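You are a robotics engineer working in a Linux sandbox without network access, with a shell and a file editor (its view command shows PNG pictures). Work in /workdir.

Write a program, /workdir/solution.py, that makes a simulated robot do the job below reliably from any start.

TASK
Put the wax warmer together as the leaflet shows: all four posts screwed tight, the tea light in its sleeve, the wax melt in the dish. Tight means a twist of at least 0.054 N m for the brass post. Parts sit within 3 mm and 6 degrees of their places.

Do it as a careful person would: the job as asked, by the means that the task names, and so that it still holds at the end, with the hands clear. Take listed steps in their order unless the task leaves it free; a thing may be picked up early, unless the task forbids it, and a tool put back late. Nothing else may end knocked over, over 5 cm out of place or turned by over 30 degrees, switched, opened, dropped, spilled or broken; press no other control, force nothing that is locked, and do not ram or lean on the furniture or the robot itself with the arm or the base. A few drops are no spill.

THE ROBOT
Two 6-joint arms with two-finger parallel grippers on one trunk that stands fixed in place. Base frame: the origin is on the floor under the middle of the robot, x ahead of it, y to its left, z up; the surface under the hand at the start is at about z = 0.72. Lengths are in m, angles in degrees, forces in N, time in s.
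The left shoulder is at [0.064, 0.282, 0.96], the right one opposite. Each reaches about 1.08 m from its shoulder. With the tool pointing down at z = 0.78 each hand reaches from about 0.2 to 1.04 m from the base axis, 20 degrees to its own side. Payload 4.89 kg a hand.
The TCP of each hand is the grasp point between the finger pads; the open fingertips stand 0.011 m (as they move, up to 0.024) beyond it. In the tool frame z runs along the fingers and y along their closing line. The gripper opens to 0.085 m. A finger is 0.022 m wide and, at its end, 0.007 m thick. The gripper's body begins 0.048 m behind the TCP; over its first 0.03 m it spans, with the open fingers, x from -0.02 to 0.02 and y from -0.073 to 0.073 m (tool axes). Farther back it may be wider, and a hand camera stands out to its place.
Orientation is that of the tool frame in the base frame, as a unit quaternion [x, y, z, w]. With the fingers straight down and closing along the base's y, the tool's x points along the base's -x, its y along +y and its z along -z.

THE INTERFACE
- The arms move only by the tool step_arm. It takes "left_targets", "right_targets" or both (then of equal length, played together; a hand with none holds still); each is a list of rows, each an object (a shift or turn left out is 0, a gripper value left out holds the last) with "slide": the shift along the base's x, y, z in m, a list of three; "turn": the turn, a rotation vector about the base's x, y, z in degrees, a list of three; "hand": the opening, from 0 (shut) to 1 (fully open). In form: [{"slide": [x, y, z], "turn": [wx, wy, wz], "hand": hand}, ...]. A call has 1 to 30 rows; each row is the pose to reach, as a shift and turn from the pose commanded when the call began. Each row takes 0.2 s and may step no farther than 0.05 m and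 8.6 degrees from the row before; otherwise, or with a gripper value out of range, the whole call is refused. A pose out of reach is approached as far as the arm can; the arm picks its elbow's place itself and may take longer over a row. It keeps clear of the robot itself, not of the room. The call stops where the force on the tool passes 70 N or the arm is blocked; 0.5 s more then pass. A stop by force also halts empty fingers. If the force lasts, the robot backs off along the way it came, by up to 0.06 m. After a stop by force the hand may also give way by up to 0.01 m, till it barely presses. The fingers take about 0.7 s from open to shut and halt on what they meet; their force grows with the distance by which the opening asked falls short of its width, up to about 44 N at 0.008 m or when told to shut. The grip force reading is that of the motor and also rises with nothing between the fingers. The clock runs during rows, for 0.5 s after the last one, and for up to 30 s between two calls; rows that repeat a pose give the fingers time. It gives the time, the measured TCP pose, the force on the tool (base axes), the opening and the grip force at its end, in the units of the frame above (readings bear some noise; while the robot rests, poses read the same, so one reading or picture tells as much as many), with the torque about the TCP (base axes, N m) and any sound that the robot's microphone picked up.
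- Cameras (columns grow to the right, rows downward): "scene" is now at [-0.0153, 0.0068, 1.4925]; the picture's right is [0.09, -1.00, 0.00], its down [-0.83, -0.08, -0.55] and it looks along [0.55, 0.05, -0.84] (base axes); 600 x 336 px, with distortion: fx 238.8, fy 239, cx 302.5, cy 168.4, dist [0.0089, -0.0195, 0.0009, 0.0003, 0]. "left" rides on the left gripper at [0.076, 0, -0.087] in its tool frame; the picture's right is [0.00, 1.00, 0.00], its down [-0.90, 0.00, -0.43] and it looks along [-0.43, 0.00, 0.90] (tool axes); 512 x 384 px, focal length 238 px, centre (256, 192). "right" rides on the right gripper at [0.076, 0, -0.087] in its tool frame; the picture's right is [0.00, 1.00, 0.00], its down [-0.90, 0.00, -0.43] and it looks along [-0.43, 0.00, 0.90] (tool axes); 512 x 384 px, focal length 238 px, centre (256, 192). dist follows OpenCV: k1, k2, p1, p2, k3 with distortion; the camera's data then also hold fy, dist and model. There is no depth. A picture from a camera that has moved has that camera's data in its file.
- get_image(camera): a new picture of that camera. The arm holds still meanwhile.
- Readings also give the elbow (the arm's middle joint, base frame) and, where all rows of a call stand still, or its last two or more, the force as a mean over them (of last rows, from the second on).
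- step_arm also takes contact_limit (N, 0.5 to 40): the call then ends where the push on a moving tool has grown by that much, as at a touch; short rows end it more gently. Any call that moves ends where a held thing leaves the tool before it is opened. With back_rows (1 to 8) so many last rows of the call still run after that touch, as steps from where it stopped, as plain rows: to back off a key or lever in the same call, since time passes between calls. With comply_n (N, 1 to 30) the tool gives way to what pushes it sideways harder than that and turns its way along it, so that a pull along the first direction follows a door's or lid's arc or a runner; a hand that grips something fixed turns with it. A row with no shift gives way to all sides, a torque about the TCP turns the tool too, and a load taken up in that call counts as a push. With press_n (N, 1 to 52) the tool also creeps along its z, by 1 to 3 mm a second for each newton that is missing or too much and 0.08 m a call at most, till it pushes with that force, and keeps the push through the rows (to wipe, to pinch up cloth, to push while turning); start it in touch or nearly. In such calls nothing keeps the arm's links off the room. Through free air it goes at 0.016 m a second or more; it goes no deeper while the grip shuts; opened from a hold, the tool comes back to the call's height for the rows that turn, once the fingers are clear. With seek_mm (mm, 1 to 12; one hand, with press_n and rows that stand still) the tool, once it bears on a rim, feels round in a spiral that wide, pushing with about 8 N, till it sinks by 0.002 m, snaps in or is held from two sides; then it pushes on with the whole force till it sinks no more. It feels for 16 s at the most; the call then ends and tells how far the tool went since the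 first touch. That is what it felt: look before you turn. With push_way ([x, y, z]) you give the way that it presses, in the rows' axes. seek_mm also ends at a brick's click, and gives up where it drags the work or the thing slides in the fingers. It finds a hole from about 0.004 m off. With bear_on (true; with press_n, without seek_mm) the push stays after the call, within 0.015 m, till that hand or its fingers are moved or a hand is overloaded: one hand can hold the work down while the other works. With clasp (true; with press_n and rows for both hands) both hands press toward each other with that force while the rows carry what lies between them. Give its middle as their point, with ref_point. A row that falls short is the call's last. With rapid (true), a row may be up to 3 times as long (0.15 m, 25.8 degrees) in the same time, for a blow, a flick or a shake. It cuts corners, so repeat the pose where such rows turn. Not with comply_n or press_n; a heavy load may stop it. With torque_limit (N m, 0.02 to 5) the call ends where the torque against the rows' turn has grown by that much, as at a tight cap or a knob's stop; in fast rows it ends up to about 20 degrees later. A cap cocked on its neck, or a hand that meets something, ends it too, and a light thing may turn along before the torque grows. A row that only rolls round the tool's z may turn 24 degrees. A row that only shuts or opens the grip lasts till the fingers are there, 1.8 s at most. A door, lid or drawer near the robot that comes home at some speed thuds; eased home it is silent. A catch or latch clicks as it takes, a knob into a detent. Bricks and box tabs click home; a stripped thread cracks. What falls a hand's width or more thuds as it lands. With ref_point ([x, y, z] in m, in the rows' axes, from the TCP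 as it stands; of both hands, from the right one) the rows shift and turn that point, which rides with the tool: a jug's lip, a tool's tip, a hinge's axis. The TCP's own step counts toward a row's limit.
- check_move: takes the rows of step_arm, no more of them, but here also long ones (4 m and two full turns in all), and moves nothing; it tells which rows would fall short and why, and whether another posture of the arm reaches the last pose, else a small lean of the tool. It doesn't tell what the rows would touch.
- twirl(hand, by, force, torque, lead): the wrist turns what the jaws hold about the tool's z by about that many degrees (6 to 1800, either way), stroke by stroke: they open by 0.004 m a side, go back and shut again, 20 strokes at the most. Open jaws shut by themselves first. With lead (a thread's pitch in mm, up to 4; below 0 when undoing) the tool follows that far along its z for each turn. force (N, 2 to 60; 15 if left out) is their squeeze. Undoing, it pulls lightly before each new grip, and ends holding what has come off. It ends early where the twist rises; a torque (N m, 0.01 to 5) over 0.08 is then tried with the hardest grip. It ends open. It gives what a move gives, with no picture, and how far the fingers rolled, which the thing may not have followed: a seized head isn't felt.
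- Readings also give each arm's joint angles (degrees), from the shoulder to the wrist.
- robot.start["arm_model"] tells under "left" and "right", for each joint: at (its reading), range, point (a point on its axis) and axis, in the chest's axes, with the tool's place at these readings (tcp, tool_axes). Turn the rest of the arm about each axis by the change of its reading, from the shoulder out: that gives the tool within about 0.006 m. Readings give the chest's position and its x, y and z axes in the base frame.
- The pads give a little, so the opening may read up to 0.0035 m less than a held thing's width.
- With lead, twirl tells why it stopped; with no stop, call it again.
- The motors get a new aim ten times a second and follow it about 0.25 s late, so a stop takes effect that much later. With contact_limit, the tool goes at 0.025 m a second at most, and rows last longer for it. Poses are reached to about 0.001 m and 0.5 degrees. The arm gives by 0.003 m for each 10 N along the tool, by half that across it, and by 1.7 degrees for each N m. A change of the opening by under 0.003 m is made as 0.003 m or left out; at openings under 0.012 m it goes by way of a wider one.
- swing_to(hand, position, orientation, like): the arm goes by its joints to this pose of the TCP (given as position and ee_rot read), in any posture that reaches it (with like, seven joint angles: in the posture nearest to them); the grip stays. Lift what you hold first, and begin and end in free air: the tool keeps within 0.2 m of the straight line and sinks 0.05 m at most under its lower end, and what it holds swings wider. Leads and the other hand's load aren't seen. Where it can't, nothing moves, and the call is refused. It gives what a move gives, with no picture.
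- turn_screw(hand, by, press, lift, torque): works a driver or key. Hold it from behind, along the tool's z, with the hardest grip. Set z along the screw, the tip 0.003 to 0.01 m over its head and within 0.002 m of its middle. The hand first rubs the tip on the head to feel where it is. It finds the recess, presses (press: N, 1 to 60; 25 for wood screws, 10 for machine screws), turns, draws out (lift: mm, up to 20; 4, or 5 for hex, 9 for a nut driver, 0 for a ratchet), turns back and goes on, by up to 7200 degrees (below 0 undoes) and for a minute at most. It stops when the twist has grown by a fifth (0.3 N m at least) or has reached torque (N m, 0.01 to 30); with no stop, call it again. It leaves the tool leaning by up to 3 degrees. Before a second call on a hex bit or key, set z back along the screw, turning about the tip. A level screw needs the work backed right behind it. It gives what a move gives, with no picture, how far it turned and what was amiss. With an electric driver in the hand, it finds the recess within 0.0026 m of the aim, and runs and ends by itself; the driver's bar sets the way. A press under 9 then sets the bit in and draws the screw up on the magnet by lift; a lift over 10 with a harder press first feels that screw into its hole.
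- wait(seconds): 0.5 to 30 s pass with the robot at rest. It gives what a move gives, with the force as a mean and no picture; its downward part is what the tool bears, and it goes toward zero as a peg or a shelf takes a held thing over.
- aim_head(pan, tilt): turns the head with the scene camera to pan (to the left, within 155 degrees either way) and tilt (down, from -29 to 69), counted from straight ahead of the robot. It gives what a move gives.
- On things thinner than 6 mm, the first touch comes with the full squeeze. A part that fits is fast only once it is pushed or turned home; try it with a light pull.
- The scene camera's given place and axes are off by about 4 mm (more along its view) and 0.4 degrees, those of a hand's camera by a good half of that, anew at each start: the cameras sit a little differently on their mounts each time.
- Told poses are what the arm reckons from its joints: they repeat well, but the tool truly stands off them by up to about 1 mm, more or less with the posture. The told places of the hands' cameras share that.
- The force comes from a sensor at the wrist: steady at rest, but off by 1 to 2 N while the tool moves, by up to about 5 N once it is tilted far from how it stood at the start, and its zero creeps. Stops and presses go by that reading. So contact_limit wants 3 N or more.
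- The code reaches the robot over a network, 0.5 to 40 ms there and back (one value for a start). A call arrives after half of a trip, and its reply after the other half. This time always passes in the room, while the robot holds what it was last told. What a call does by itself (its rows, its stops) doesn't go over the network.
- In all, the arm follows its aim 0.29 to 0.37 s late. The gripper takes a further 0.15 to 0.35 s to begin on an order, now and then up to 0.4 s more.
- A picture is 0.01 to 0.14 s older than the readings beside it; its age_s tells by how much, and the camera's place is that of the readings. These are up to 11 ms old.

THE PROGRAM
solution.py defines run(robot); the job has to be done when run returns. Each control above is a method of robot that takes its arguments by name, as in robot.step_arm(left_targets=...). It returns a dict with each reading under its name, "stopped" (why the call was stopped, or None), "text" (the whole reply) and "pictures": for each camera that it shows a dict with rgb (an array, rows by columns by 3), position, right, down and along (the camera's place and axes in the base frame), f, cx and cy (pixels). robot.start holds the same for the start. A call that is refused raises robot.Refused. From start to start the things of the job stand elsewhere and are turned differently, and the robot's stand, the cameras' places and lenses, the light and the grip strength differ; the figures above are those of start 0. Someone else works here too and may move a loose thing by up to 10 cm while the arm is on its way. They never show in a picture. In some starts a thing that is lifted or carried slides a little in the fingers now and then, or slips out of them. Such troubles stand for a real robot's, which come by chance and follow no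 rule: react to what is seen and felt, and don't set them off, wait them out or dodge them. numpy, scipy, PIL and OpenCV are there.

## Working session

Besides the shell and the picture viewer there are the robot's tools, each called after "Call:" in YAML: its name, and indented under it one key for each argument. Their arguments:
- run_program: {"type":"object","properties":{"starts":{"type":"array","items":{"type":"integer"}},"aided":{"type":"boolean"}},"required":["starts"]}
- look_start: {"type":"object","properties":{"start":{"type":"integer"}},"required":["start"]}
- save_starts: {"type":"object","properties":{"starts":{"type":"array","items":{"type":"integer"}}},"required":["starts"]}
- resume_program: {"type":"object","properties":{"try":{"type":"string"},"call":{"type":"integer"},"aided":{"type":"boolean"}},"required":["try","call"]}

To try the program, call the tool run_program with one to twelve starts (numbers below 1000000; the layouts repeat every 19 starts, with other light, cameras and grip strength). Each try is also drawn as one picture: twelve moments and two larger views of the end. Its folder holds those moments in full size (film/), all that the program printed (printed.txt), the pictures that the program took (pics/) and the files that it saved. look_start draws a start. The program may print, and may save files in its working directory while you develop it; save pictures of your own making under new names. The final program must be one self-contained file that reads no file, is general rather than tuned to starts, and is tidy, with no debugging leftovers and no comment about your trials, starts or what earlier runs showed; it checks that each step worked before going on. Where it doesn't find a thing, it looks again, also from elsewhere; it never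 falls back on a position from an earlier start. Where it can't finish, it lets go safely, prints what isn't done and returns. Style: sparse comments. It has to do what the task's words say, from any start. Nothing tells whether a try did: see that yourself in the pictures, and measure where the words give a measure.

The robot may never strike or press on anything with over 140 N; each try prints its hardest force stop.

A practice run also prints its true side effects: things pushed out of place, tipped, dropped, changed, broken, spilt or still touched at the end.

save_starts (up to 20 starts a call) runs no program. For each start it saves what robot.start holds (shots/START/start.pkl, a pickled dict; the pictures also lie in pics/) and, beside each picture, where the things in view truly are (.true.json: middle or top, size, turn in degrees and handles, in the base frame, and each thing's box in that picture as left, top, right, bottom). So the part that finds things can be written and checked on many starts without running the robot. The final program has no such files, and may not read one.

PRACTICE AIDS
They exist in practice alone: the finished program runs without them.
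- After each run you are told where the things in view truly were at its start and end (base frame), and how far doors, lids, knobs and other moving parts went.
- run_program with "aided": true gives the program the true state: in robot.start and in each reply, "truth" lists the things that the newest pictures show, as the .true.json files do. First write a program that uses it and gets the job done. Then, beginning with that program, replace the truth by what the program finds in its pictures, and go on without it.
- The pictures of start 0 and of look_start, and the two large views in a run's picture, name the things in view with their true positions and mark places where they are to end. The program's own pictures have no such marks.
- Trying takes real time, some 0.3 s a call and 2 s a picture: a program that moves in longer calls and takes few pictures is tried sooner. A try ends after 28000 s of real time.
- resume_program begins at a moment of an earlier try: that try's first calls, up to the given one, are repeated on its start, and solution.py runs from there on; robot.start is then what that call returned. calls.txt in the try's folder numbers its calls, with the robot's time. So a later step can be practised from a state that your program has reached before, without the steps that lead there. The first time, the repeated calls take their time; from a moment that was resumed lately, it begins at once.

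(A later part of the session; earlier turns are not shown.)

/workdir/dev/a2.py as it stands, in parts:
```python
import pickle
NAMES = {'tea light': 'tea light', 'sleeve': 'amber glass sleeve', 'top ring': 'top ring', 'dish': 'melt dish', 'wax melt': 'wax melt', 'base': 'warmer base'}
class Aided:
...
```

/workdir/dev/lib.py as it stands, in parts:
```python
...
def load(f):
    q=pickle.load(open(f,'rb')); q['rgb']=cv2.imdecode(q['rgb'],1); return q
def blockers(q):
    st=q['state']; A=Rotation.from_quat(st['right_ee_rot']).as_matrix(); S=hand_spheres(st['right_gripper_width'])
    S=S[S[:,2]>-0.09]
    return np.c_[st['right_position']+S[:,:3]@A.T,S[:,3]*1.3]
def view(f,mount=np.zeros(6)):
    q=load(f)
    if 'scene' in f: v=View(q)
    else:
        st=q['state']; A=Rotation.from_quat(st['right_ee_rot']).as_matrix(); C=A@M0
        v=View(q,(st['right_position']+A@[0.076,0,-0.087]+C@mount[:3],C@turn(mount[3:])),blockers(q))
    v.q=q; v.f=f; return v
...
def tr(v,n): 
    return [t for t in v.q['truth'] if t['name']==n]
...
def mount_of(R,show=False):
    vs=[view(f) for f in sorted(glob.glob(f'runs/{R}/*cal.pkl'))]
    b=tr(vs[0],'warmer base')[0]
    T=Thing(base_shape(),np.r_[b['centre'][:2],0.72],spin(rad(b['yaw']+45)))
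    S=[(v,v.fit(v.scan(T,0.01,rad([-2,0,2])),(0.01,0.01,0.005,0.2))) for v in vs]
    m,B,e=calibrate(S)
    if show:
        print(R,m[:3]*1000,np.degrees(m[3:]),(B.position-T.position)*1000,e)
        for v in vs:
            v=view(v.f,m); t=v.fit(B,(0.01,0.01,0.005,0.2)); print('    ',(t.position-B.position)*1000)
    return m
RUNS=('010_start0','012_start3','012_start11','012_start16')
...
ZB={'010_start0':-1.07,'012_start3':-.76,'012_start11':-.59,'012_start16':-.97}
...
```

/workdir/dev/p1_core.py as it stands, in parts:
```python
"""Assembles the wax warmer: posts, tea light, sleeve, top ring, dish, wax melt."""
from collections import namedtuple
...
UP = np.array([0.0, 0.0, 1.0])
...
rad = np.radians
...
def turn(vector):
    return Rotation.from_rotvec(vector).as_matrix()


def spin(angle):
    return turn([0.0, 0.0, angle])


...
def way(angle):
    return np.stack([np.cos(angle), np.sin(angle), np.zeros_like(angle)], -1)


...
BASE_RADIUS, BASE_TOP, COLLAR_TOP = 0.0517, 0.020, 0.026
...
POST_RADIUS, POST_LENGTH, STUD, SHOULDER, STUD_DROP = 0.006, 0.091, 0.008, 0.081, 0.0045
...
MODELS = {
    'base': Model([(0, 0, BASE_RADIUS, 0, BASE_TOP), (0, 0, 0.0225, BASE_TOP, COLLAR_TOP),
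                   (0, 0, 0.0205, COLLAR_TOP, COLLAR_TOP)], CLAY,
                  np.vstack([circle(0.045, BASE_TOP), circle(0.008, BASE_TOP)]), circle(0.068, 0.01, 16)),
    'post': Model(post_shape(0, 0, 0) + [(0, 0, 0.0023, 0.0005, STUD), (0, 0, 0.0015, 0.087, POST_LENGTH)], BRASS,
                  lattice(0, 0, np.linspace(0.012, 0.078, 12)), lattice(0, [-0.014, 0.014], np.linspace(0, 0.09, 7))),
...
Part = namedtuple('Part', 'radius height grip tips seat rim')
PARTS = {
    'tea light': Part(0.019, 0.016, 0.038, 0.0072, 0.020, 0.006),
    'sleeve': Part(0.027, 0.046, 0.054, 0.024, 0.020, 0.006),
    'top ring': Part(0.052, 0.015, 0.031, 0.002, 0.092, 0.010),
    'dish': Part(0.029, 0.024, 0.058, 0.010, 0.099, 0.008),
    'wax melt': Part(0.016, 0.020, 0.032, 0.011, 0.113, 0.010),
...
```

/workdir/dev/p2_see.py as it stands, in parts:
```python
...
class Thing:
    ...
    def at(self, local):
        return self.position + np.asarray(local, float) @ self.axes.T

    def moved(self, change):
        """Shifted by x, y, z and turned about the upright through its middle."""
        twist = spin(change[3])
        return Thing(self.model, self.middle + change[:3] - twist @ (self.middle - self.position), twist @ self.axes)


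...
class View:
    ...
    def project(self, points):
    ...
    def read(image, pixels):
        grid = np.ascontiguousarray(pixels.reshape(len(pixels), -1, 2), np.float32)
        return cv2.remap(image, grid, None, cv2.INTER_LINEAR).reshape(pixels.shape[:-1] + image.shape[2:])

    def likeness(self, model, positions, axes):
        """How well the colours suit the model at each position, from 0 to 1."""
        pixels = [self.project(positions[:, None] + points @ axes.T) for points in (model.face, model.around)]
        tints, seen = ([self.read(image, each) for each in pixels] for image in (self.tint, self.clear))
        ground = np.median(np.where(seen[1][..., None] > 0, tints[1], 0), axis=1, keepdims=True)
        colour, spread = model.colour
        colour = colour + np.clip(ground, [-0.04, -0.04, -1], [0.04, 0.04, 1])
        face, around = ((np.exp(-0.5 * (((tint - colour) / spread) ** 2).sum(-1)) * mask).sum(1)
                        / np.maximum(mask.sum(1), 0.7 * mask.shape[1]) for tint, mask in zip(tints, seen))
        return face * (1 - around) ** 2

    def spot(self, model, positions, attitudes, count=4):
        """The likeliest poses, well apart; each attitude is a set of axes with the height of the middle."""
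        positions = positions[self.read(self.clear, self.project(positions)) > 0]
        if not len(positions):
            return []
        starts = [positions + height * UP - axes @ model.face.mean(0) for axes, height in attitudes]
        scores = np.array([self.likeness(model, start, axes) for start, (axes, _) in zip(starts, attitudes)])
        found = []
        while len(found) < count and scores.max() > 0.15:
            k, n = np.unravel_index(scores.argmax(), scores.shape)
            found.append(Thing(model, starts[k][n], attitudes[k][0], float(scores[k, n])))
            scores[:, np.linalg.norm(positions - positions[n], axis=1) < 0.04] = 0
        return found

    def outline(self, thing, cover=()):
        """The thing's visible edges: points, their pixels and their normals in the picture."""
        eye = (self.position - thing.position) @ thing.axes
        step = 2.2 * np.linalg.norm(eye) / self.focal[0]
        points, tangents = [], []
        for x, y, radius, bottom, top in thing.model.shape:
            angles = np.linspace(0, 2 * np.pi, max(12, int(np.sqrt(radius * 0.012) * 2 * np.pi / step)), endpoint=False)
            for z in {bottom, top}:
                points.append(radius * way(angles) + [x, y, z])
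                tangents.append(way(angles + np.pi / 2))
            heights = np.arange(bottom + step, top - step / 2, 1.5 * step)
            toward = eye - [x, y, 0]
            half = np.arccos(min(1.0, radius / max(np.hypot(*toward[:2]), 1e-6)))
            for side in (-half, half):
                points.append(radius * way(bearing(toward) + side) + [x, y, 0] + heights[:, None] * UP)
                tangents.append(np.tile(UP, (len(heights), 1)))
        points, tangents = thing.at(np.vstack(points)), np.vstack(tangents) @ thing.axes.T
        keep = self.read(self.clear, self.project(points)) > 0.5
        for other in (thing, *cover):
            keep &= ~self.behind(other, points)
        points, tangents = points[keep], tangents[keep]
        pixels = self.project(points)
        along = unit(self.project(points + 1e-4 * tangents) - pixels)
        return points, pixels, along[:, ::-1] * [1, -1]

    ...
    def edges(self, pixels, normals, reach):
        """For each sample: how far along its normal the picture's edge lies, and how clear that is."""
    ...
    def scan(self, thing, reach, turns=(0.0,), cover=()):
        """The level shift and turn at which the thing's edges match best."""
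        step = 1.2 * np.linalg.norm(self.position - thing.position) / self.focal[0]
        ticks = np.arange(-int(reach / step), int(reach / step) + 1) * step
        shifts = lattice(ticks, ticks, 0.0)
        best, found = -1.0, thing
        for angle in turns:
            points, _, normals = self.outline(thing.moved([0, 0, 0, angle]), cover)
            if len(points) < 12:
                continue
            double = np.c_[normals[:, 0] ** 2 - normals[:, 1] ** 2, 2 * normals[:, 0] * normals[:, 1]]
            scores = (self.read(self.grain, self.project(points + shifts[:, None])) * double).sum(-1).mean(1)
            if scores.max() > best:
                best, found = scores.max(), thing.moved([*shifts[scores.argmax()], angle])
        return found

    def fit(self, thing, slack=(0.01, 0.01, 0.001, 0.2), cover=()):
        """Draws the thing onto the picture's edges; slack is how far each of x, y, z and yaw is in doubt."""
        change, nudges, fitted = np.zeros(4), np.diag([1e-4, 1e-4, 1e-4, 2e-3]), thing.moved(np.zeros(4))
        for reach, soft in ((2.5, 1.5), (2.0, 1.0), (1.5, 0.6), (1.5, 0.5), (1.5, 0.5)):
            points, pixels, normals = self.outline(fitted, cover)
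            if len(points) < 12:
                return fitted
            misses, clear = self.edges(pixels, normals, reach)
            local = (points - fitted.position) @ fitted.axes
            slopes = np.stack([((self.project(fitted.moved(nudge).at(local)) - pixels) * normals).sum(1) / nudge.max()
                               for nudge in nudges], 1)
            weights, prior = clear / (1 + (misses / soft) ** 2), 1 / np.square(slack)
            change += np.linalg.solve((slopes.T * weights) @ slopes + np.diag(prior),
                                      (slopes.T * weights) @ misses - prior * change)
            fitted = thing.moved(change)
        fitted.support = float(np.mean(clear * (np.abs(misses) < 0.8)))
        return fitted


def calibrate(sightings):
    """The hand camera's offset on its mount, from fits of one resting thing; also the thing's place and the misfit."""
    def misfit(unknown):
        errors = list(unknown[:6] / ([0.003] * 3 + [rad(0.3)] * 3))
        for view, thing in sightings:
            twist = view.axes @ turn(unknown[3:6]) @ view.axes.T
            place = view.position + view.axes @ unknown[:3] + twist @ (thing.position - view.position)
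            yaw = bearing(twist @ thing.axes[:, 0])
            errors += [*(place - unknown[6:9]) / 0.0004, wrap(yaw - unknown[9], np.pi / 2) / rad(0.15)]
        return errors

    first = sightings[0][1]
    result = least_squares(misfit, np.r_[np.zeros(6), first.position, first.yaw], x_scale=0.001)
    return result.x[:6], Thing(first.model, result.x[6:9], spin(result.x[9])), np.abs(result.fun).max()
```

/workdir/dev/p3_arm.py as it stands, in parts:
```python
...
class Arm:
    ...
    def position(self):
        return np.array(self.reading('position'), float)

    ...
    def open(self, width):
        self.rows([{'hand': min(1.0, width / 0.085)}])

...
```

```bash
cd /workdir && cp dev/p1_core.py dev/old_p1.py && cp dev/p2_see.py dev/old_p2.py && cp dev/p3_arm.py dev/old_p3.py && python3 - <<'E'
import re
p=open('dev/p2_see.py').read()
p=p.replace('''        """Shifted by x, y, z and turned about the upright through its middle."""
        twist = spin(change[3])
''','''        """Shifted by the first three numbers and turned about its middle by the last three."""
        twist = turn(change[3:])
''')
a=p.index('    def spot(self'); b=p.index('    def outline(self')
p=p[:a]+p[b:]
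p=p.replace("thing.moved([0, 0, 0, angle])","thing.moved([0, 0, 0, 0, 0, angle])").replace("thing.moved([*shifts[scores.argmax()], angle])","thing.moved([*shifts[scores.argmax()], 0, 0, angle])")
a=p.index('    def fit(self'); b=p.index('def calibrate')
p=p[:a]+'''    def pulls(self, thing, reach, cover):
        """For each edge sample: its miss in pixels, its clearness, and its rate with each way that the thing can move."""
        points, pixels, normals = self.outline(thing, cover)
        if not len(points):
            return np.zeros((0, 8))
        local = (points - thing.position) @ thing.axes
        rates = [((self.project(thing.moved(1e-4 * nudge).at(local)) - pixels) * normals).sum(1) / 1e-4
                 for nudge in np.eye(6)]
        return np.stack([*self.edges(pixels, normals, reach), *rates], 1)


def spot(views, model, places, attitudes=None, count=4):
    """The likeliest poses by colour, well apart; an attitude is a set of axes with the height of the middle."""
    middle = model.face.mean(0)
    attitudes = attitudes or [(np.eye(3), middle[2])]
    starts = [places + height * UP - axes @ middle for axes, height in attitudes]
    scores = np.array([np.mean([view.likeness(model, start, axes) for view in views], axis=0)
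                       for start, (axes, _) in zip(starts, attitudes)])
    found = []
    while len(found) < count and scores.max() > 0.1:
        k, n = np.unravel_index(scores.argmax(), scores.shape)
        found.append(Thing(model, starts[k][n], attitudes[k][0], float(scores[k, n])))
        scores[:, np.linalg.norm(places - places[n], axis=1) < 0.04] = 0
    return found


def fit(views, thing, rise=0.0003, tilt=0.0001, cover=()):
    """Draws the thing onto the pictures' edges; rise and tilt say how far its height and its lean are in doubt."""
    change, prior = np.zeros(6), 1 / np.square([0.01, 0.01, rise, tilt, tilt, 0.2])
    fitted = thing.moved(change)
    for reach, soft in ((2.5, 1.5), (2.0, 1.0), (1.5, 0.6), (1.5, 0.5), (1.5, 0.5)):
        pulls = np.vstack([view.pulls(fitted, reach, cover) for view in views])
        if len(pulls) < 12:
            return fitted
        misses, clear, rates = pulls[:, 0], pulls[:, 1], pulls[:, 2:]
        weighted = rates.T * clear / (1 + (misses / soft) ** 2)
        change += np.linalg.solve(weighted @ rates + np.diag(prior), weighted @ misses - prior * change)
        fitted = thing.moved(change)
    fitted.support = float(np.mean(clear * (np.abs(misses) < 0.8)))
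    return fitted


'''+p[b:]
p=p.replace('''        """How well the colours suit the model at each position, from 0 to 1."""
''','''        """How well the colours suit the model at each position, from 0 to 1."""
        if len(positions) > 20000:
            return np.concatenate([self.likeness(model, some, axes) for some in np.array_split(positions, 2)])
''')
open('dev/p2_see.py','w').write(p)
p=open('dev/p1_core.py').read()
p=p.replace("PARTS = {\n","PARTS = {\n    'post': Part(POST_RADIUS, POST_LENGTH, 0.012, 0.054, BASE_TOP - STUD_DROP, STUD_DROP),\n")
open('dev/p1_core.py','w').write(p)
p=open('dev/lib.py').read()
p=p.replace("v.fit(v.scan(T,0.01,rad([-2,0,2])),(0.01,0.01,0.005,0.2))","fit([v],v.scan(T,0.01,rad([-2,0,2])),0.005)").replace("v.fit(B,(0.01,0.01,0.005,0.2))","fit([v],B,0.005)")
open('dev/lib.py','w').write(p)
E
cat > /tmp/t11.py <<'E'
exec(open('/workdir/dev/lib.py').read())
M=pickle.load(open('/tmp/M.pkl','rb'))
N={'tea light':'tea light','sleeve':'amber glass sleeve','top ring':'top ring','dish':'melt dish','wax melt':'wax melt'}
for n,tn in N.items():
  for R in RUNS[1:]:
    o=''
    for tag in ('see','near','grip','placed'):
        fs=sorted(glob.glob(f'runs/{R}/*_{tag}{n.replace(" ","")}.pkl'))
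        if not fs: continue
        v=view(fs[-1],M[R]); t=tr(v,tn)
        if not t: continue
        t=t[0]; z=0.72+ZB[R]/1000+(PARTS[n].seat if tag=='placed' else 0)
        T=Thing(MODELS[n],np.r_[t['centre'][:2],z],spin(rad(t['yaw']+45)))
        f=fit([v],v.scan(T.moved([0.003,-0.002,0,0,0,0]),0.012),0.005 if tag=='placed' else 0.0003)
        A=Rotation.from_quat(v.q['state']['right_ee_rot']).as_matrix()
        bad=max(fit([v],v.scan(T.moved([*(way(a)*d),0,0,0]),0.012)).support for a in rad([0,90,180,270.]) for d in (0.022,0.04))
        e=(f.position-T.position)@A*1000
        o+=' %s e(%4.1f %4.1f %4.1f) s%.2f l%.2f bad%.2f |'%(tag,*e,f.support,v.likeness(f.model,f.position[None],f.axes)[0],bad)
    print(n.ljust(9),R[9:].ljust(2),o)
E
python3 /tmp/t11.py
```

```text
tea light 3   see e( 0.1  0.0 -0.1) s0.80 l0.42 bad0.33 | near e( 0.0  0.2 -0.3) s0.76 l0.62 bad0.25 | grip e( 0.2 -0.1 -0.3) s0.79 l0.15 bad0.28 | placed e( 0.7  0.3 -2.3) s0.79 l0.01 bad0.32 |
tea light 11  see e(-0.4  0.1  0.2) s0.78 l0.82 bad0.30 | near e(-0.5  0.0  0.3) s0.83 l0.43 bad0.27 | grip e(-0.1  0.1  0.2) s0.89 l0.00 bad0.30 | placed e(-1.1  0.1  0.1) s0.90 l0.01 bad0.32 |
tea light 16  see e( 0.1  0.3  0.0) s0.75 l0.56 bad0.18 | near e(-0.0  0.5  0.0) s0.73 l0.70 bad0.21 | grip e( 0.1 -0.1 -0.2) s0.78 l0.36 bad0.27 | placed e( 1.0  0.5 -2.0) s0.85 l0.04 bad0.34 |
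sleeve    3   see e(-0.0  0.6 -0.2) s0.90 l0.58 bad0.28 | near e( 0.4  0.7 -0.6) s0.90 l0.64 bad0.21 | grip e( 1.3  0.5 -0.7) s0.88 l0.42 bad0.18 | placed e( 0.6  0.0 -0.7) s0.79 l0.17 bad0.41 |
sleeve    11  see e(-0.1  1.0 -0.1) s0.91 l0.60 bad0.24 | near e( 0.1  1.0 -0.3) s0.93 l0.67 bad0.21 | grip e( 0.3  0.2 -0.2) s0.92 l0.53 bad0.22 | placed e(-0.1 -0.2 -0.4) s0.83 l0.19 bad0.36 |
sleeve    16  see e( 0.5  0.2 -0.1) s0.89 l0.63 bad0.29 | near e( 1.0  0.2 -0.2) s0.89 l0.65 bad0.23 | grip e( 0.3  0.7 -0.3) s0.90 l0.43 bad0.24 | placed e( 0.9 -0.1 -0.5) s0.80 l0.16 bad0.35 |
top ring  3   see e( 0.5  0.5 -0.1) s0.84 l0.96 bad0.16 | near e( 0.9  0.3 -0.4) s0.74 l0.98 bad0.16 | grip e( 1.4  0.2 -0.5) s0.69 l0.91 bad0.21 | placed e( 0.4  0.3 -0.8) s0.81 l0.74 bad0.15 |
top ring  11  see e( 0.2 -0.1 -0.1) s0.87 l0.97 bad0.16 | near e( 0.4 -0.0 -0.3) s0.83 l0.98 bad0.17 | grip e( 0.4 -0.4 -0.2) s0.76 l0.93 bad0.18 | placed e( 0.6  0.5 -0.9) s0.77 l0.66 bad0.18 |
top ring  16  see e( 0.2  0.3  0.0) s0.84 l0.93 bad0.21 | near e( 0.5  0.6 -0.1) s0.83 l0.94 bad0.21 | grip e( 0.6 -0.1 -0.3) s0.76 l0.93 bad0.24 | placed e(-0.1 -0.2 -0.5) s0.79 l0.73 bad0.23 |
dish      3   see e(-0.2  0.6 -0.0) s0.95 l0.36 bad0.26 | near e(-0.4  0.7 -0.1) s0.92 l0.30 bad0.25 | grip e(-0.2  0.7 -0.2) s0.77 l0.41 bad0.20 | placed e( 0.1  1.2 -0.4) s0.92 l0.25 bad0.31 |
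dish      11  see e(-0.6  0.5  0.1) s0.90 l0.23 bad0.29 | near e(-0.3  0.6  0.1) s0.88 l0.26 bad0.25 | grip e( 0.0  0.5  0.0) s0.83 l0.24 bad0.23 | placed e( 0.1  0.3 -0.1) s0.95 l0.25 bad0.35 |
dish      16  see e(-0.1 -0.3  0.1) s0.89 l0.55 bad0.27 | near e( 0.3 -0.0  0.1) s0.87 l0.38 bad0.31 | grip e( 0.1 -0.2 -0.1) s0.80 l0.33 bad0.28 |
wax melt  3   see e( 0.9  0.2  0.0) s0.72 l0.87 bad0.22 | near e( 1.1  0.4  0.0) s0.48 l0.80 bad0.24 | grip e( 0.8  0.5  0.0) s0.47 l0.80 bad0.31 | placed e( 2.0  0.6 -3.5) s0.52 l0.75 bad0.37 |
wax melt  11  see e( 0.2  0.5  0.0) s0.75 l0.93 bad0.20 | near e( 0.5  0.0  0.1) s0.62 l0.87 bad0.25 | grip e( 0.3 -0.3  0.1) s0.51 l0.90 bad0.28 | placed e( 2.2  0.1 -3.8) s0.68 l0.77 bad0.37 |
wax melt  16 
```

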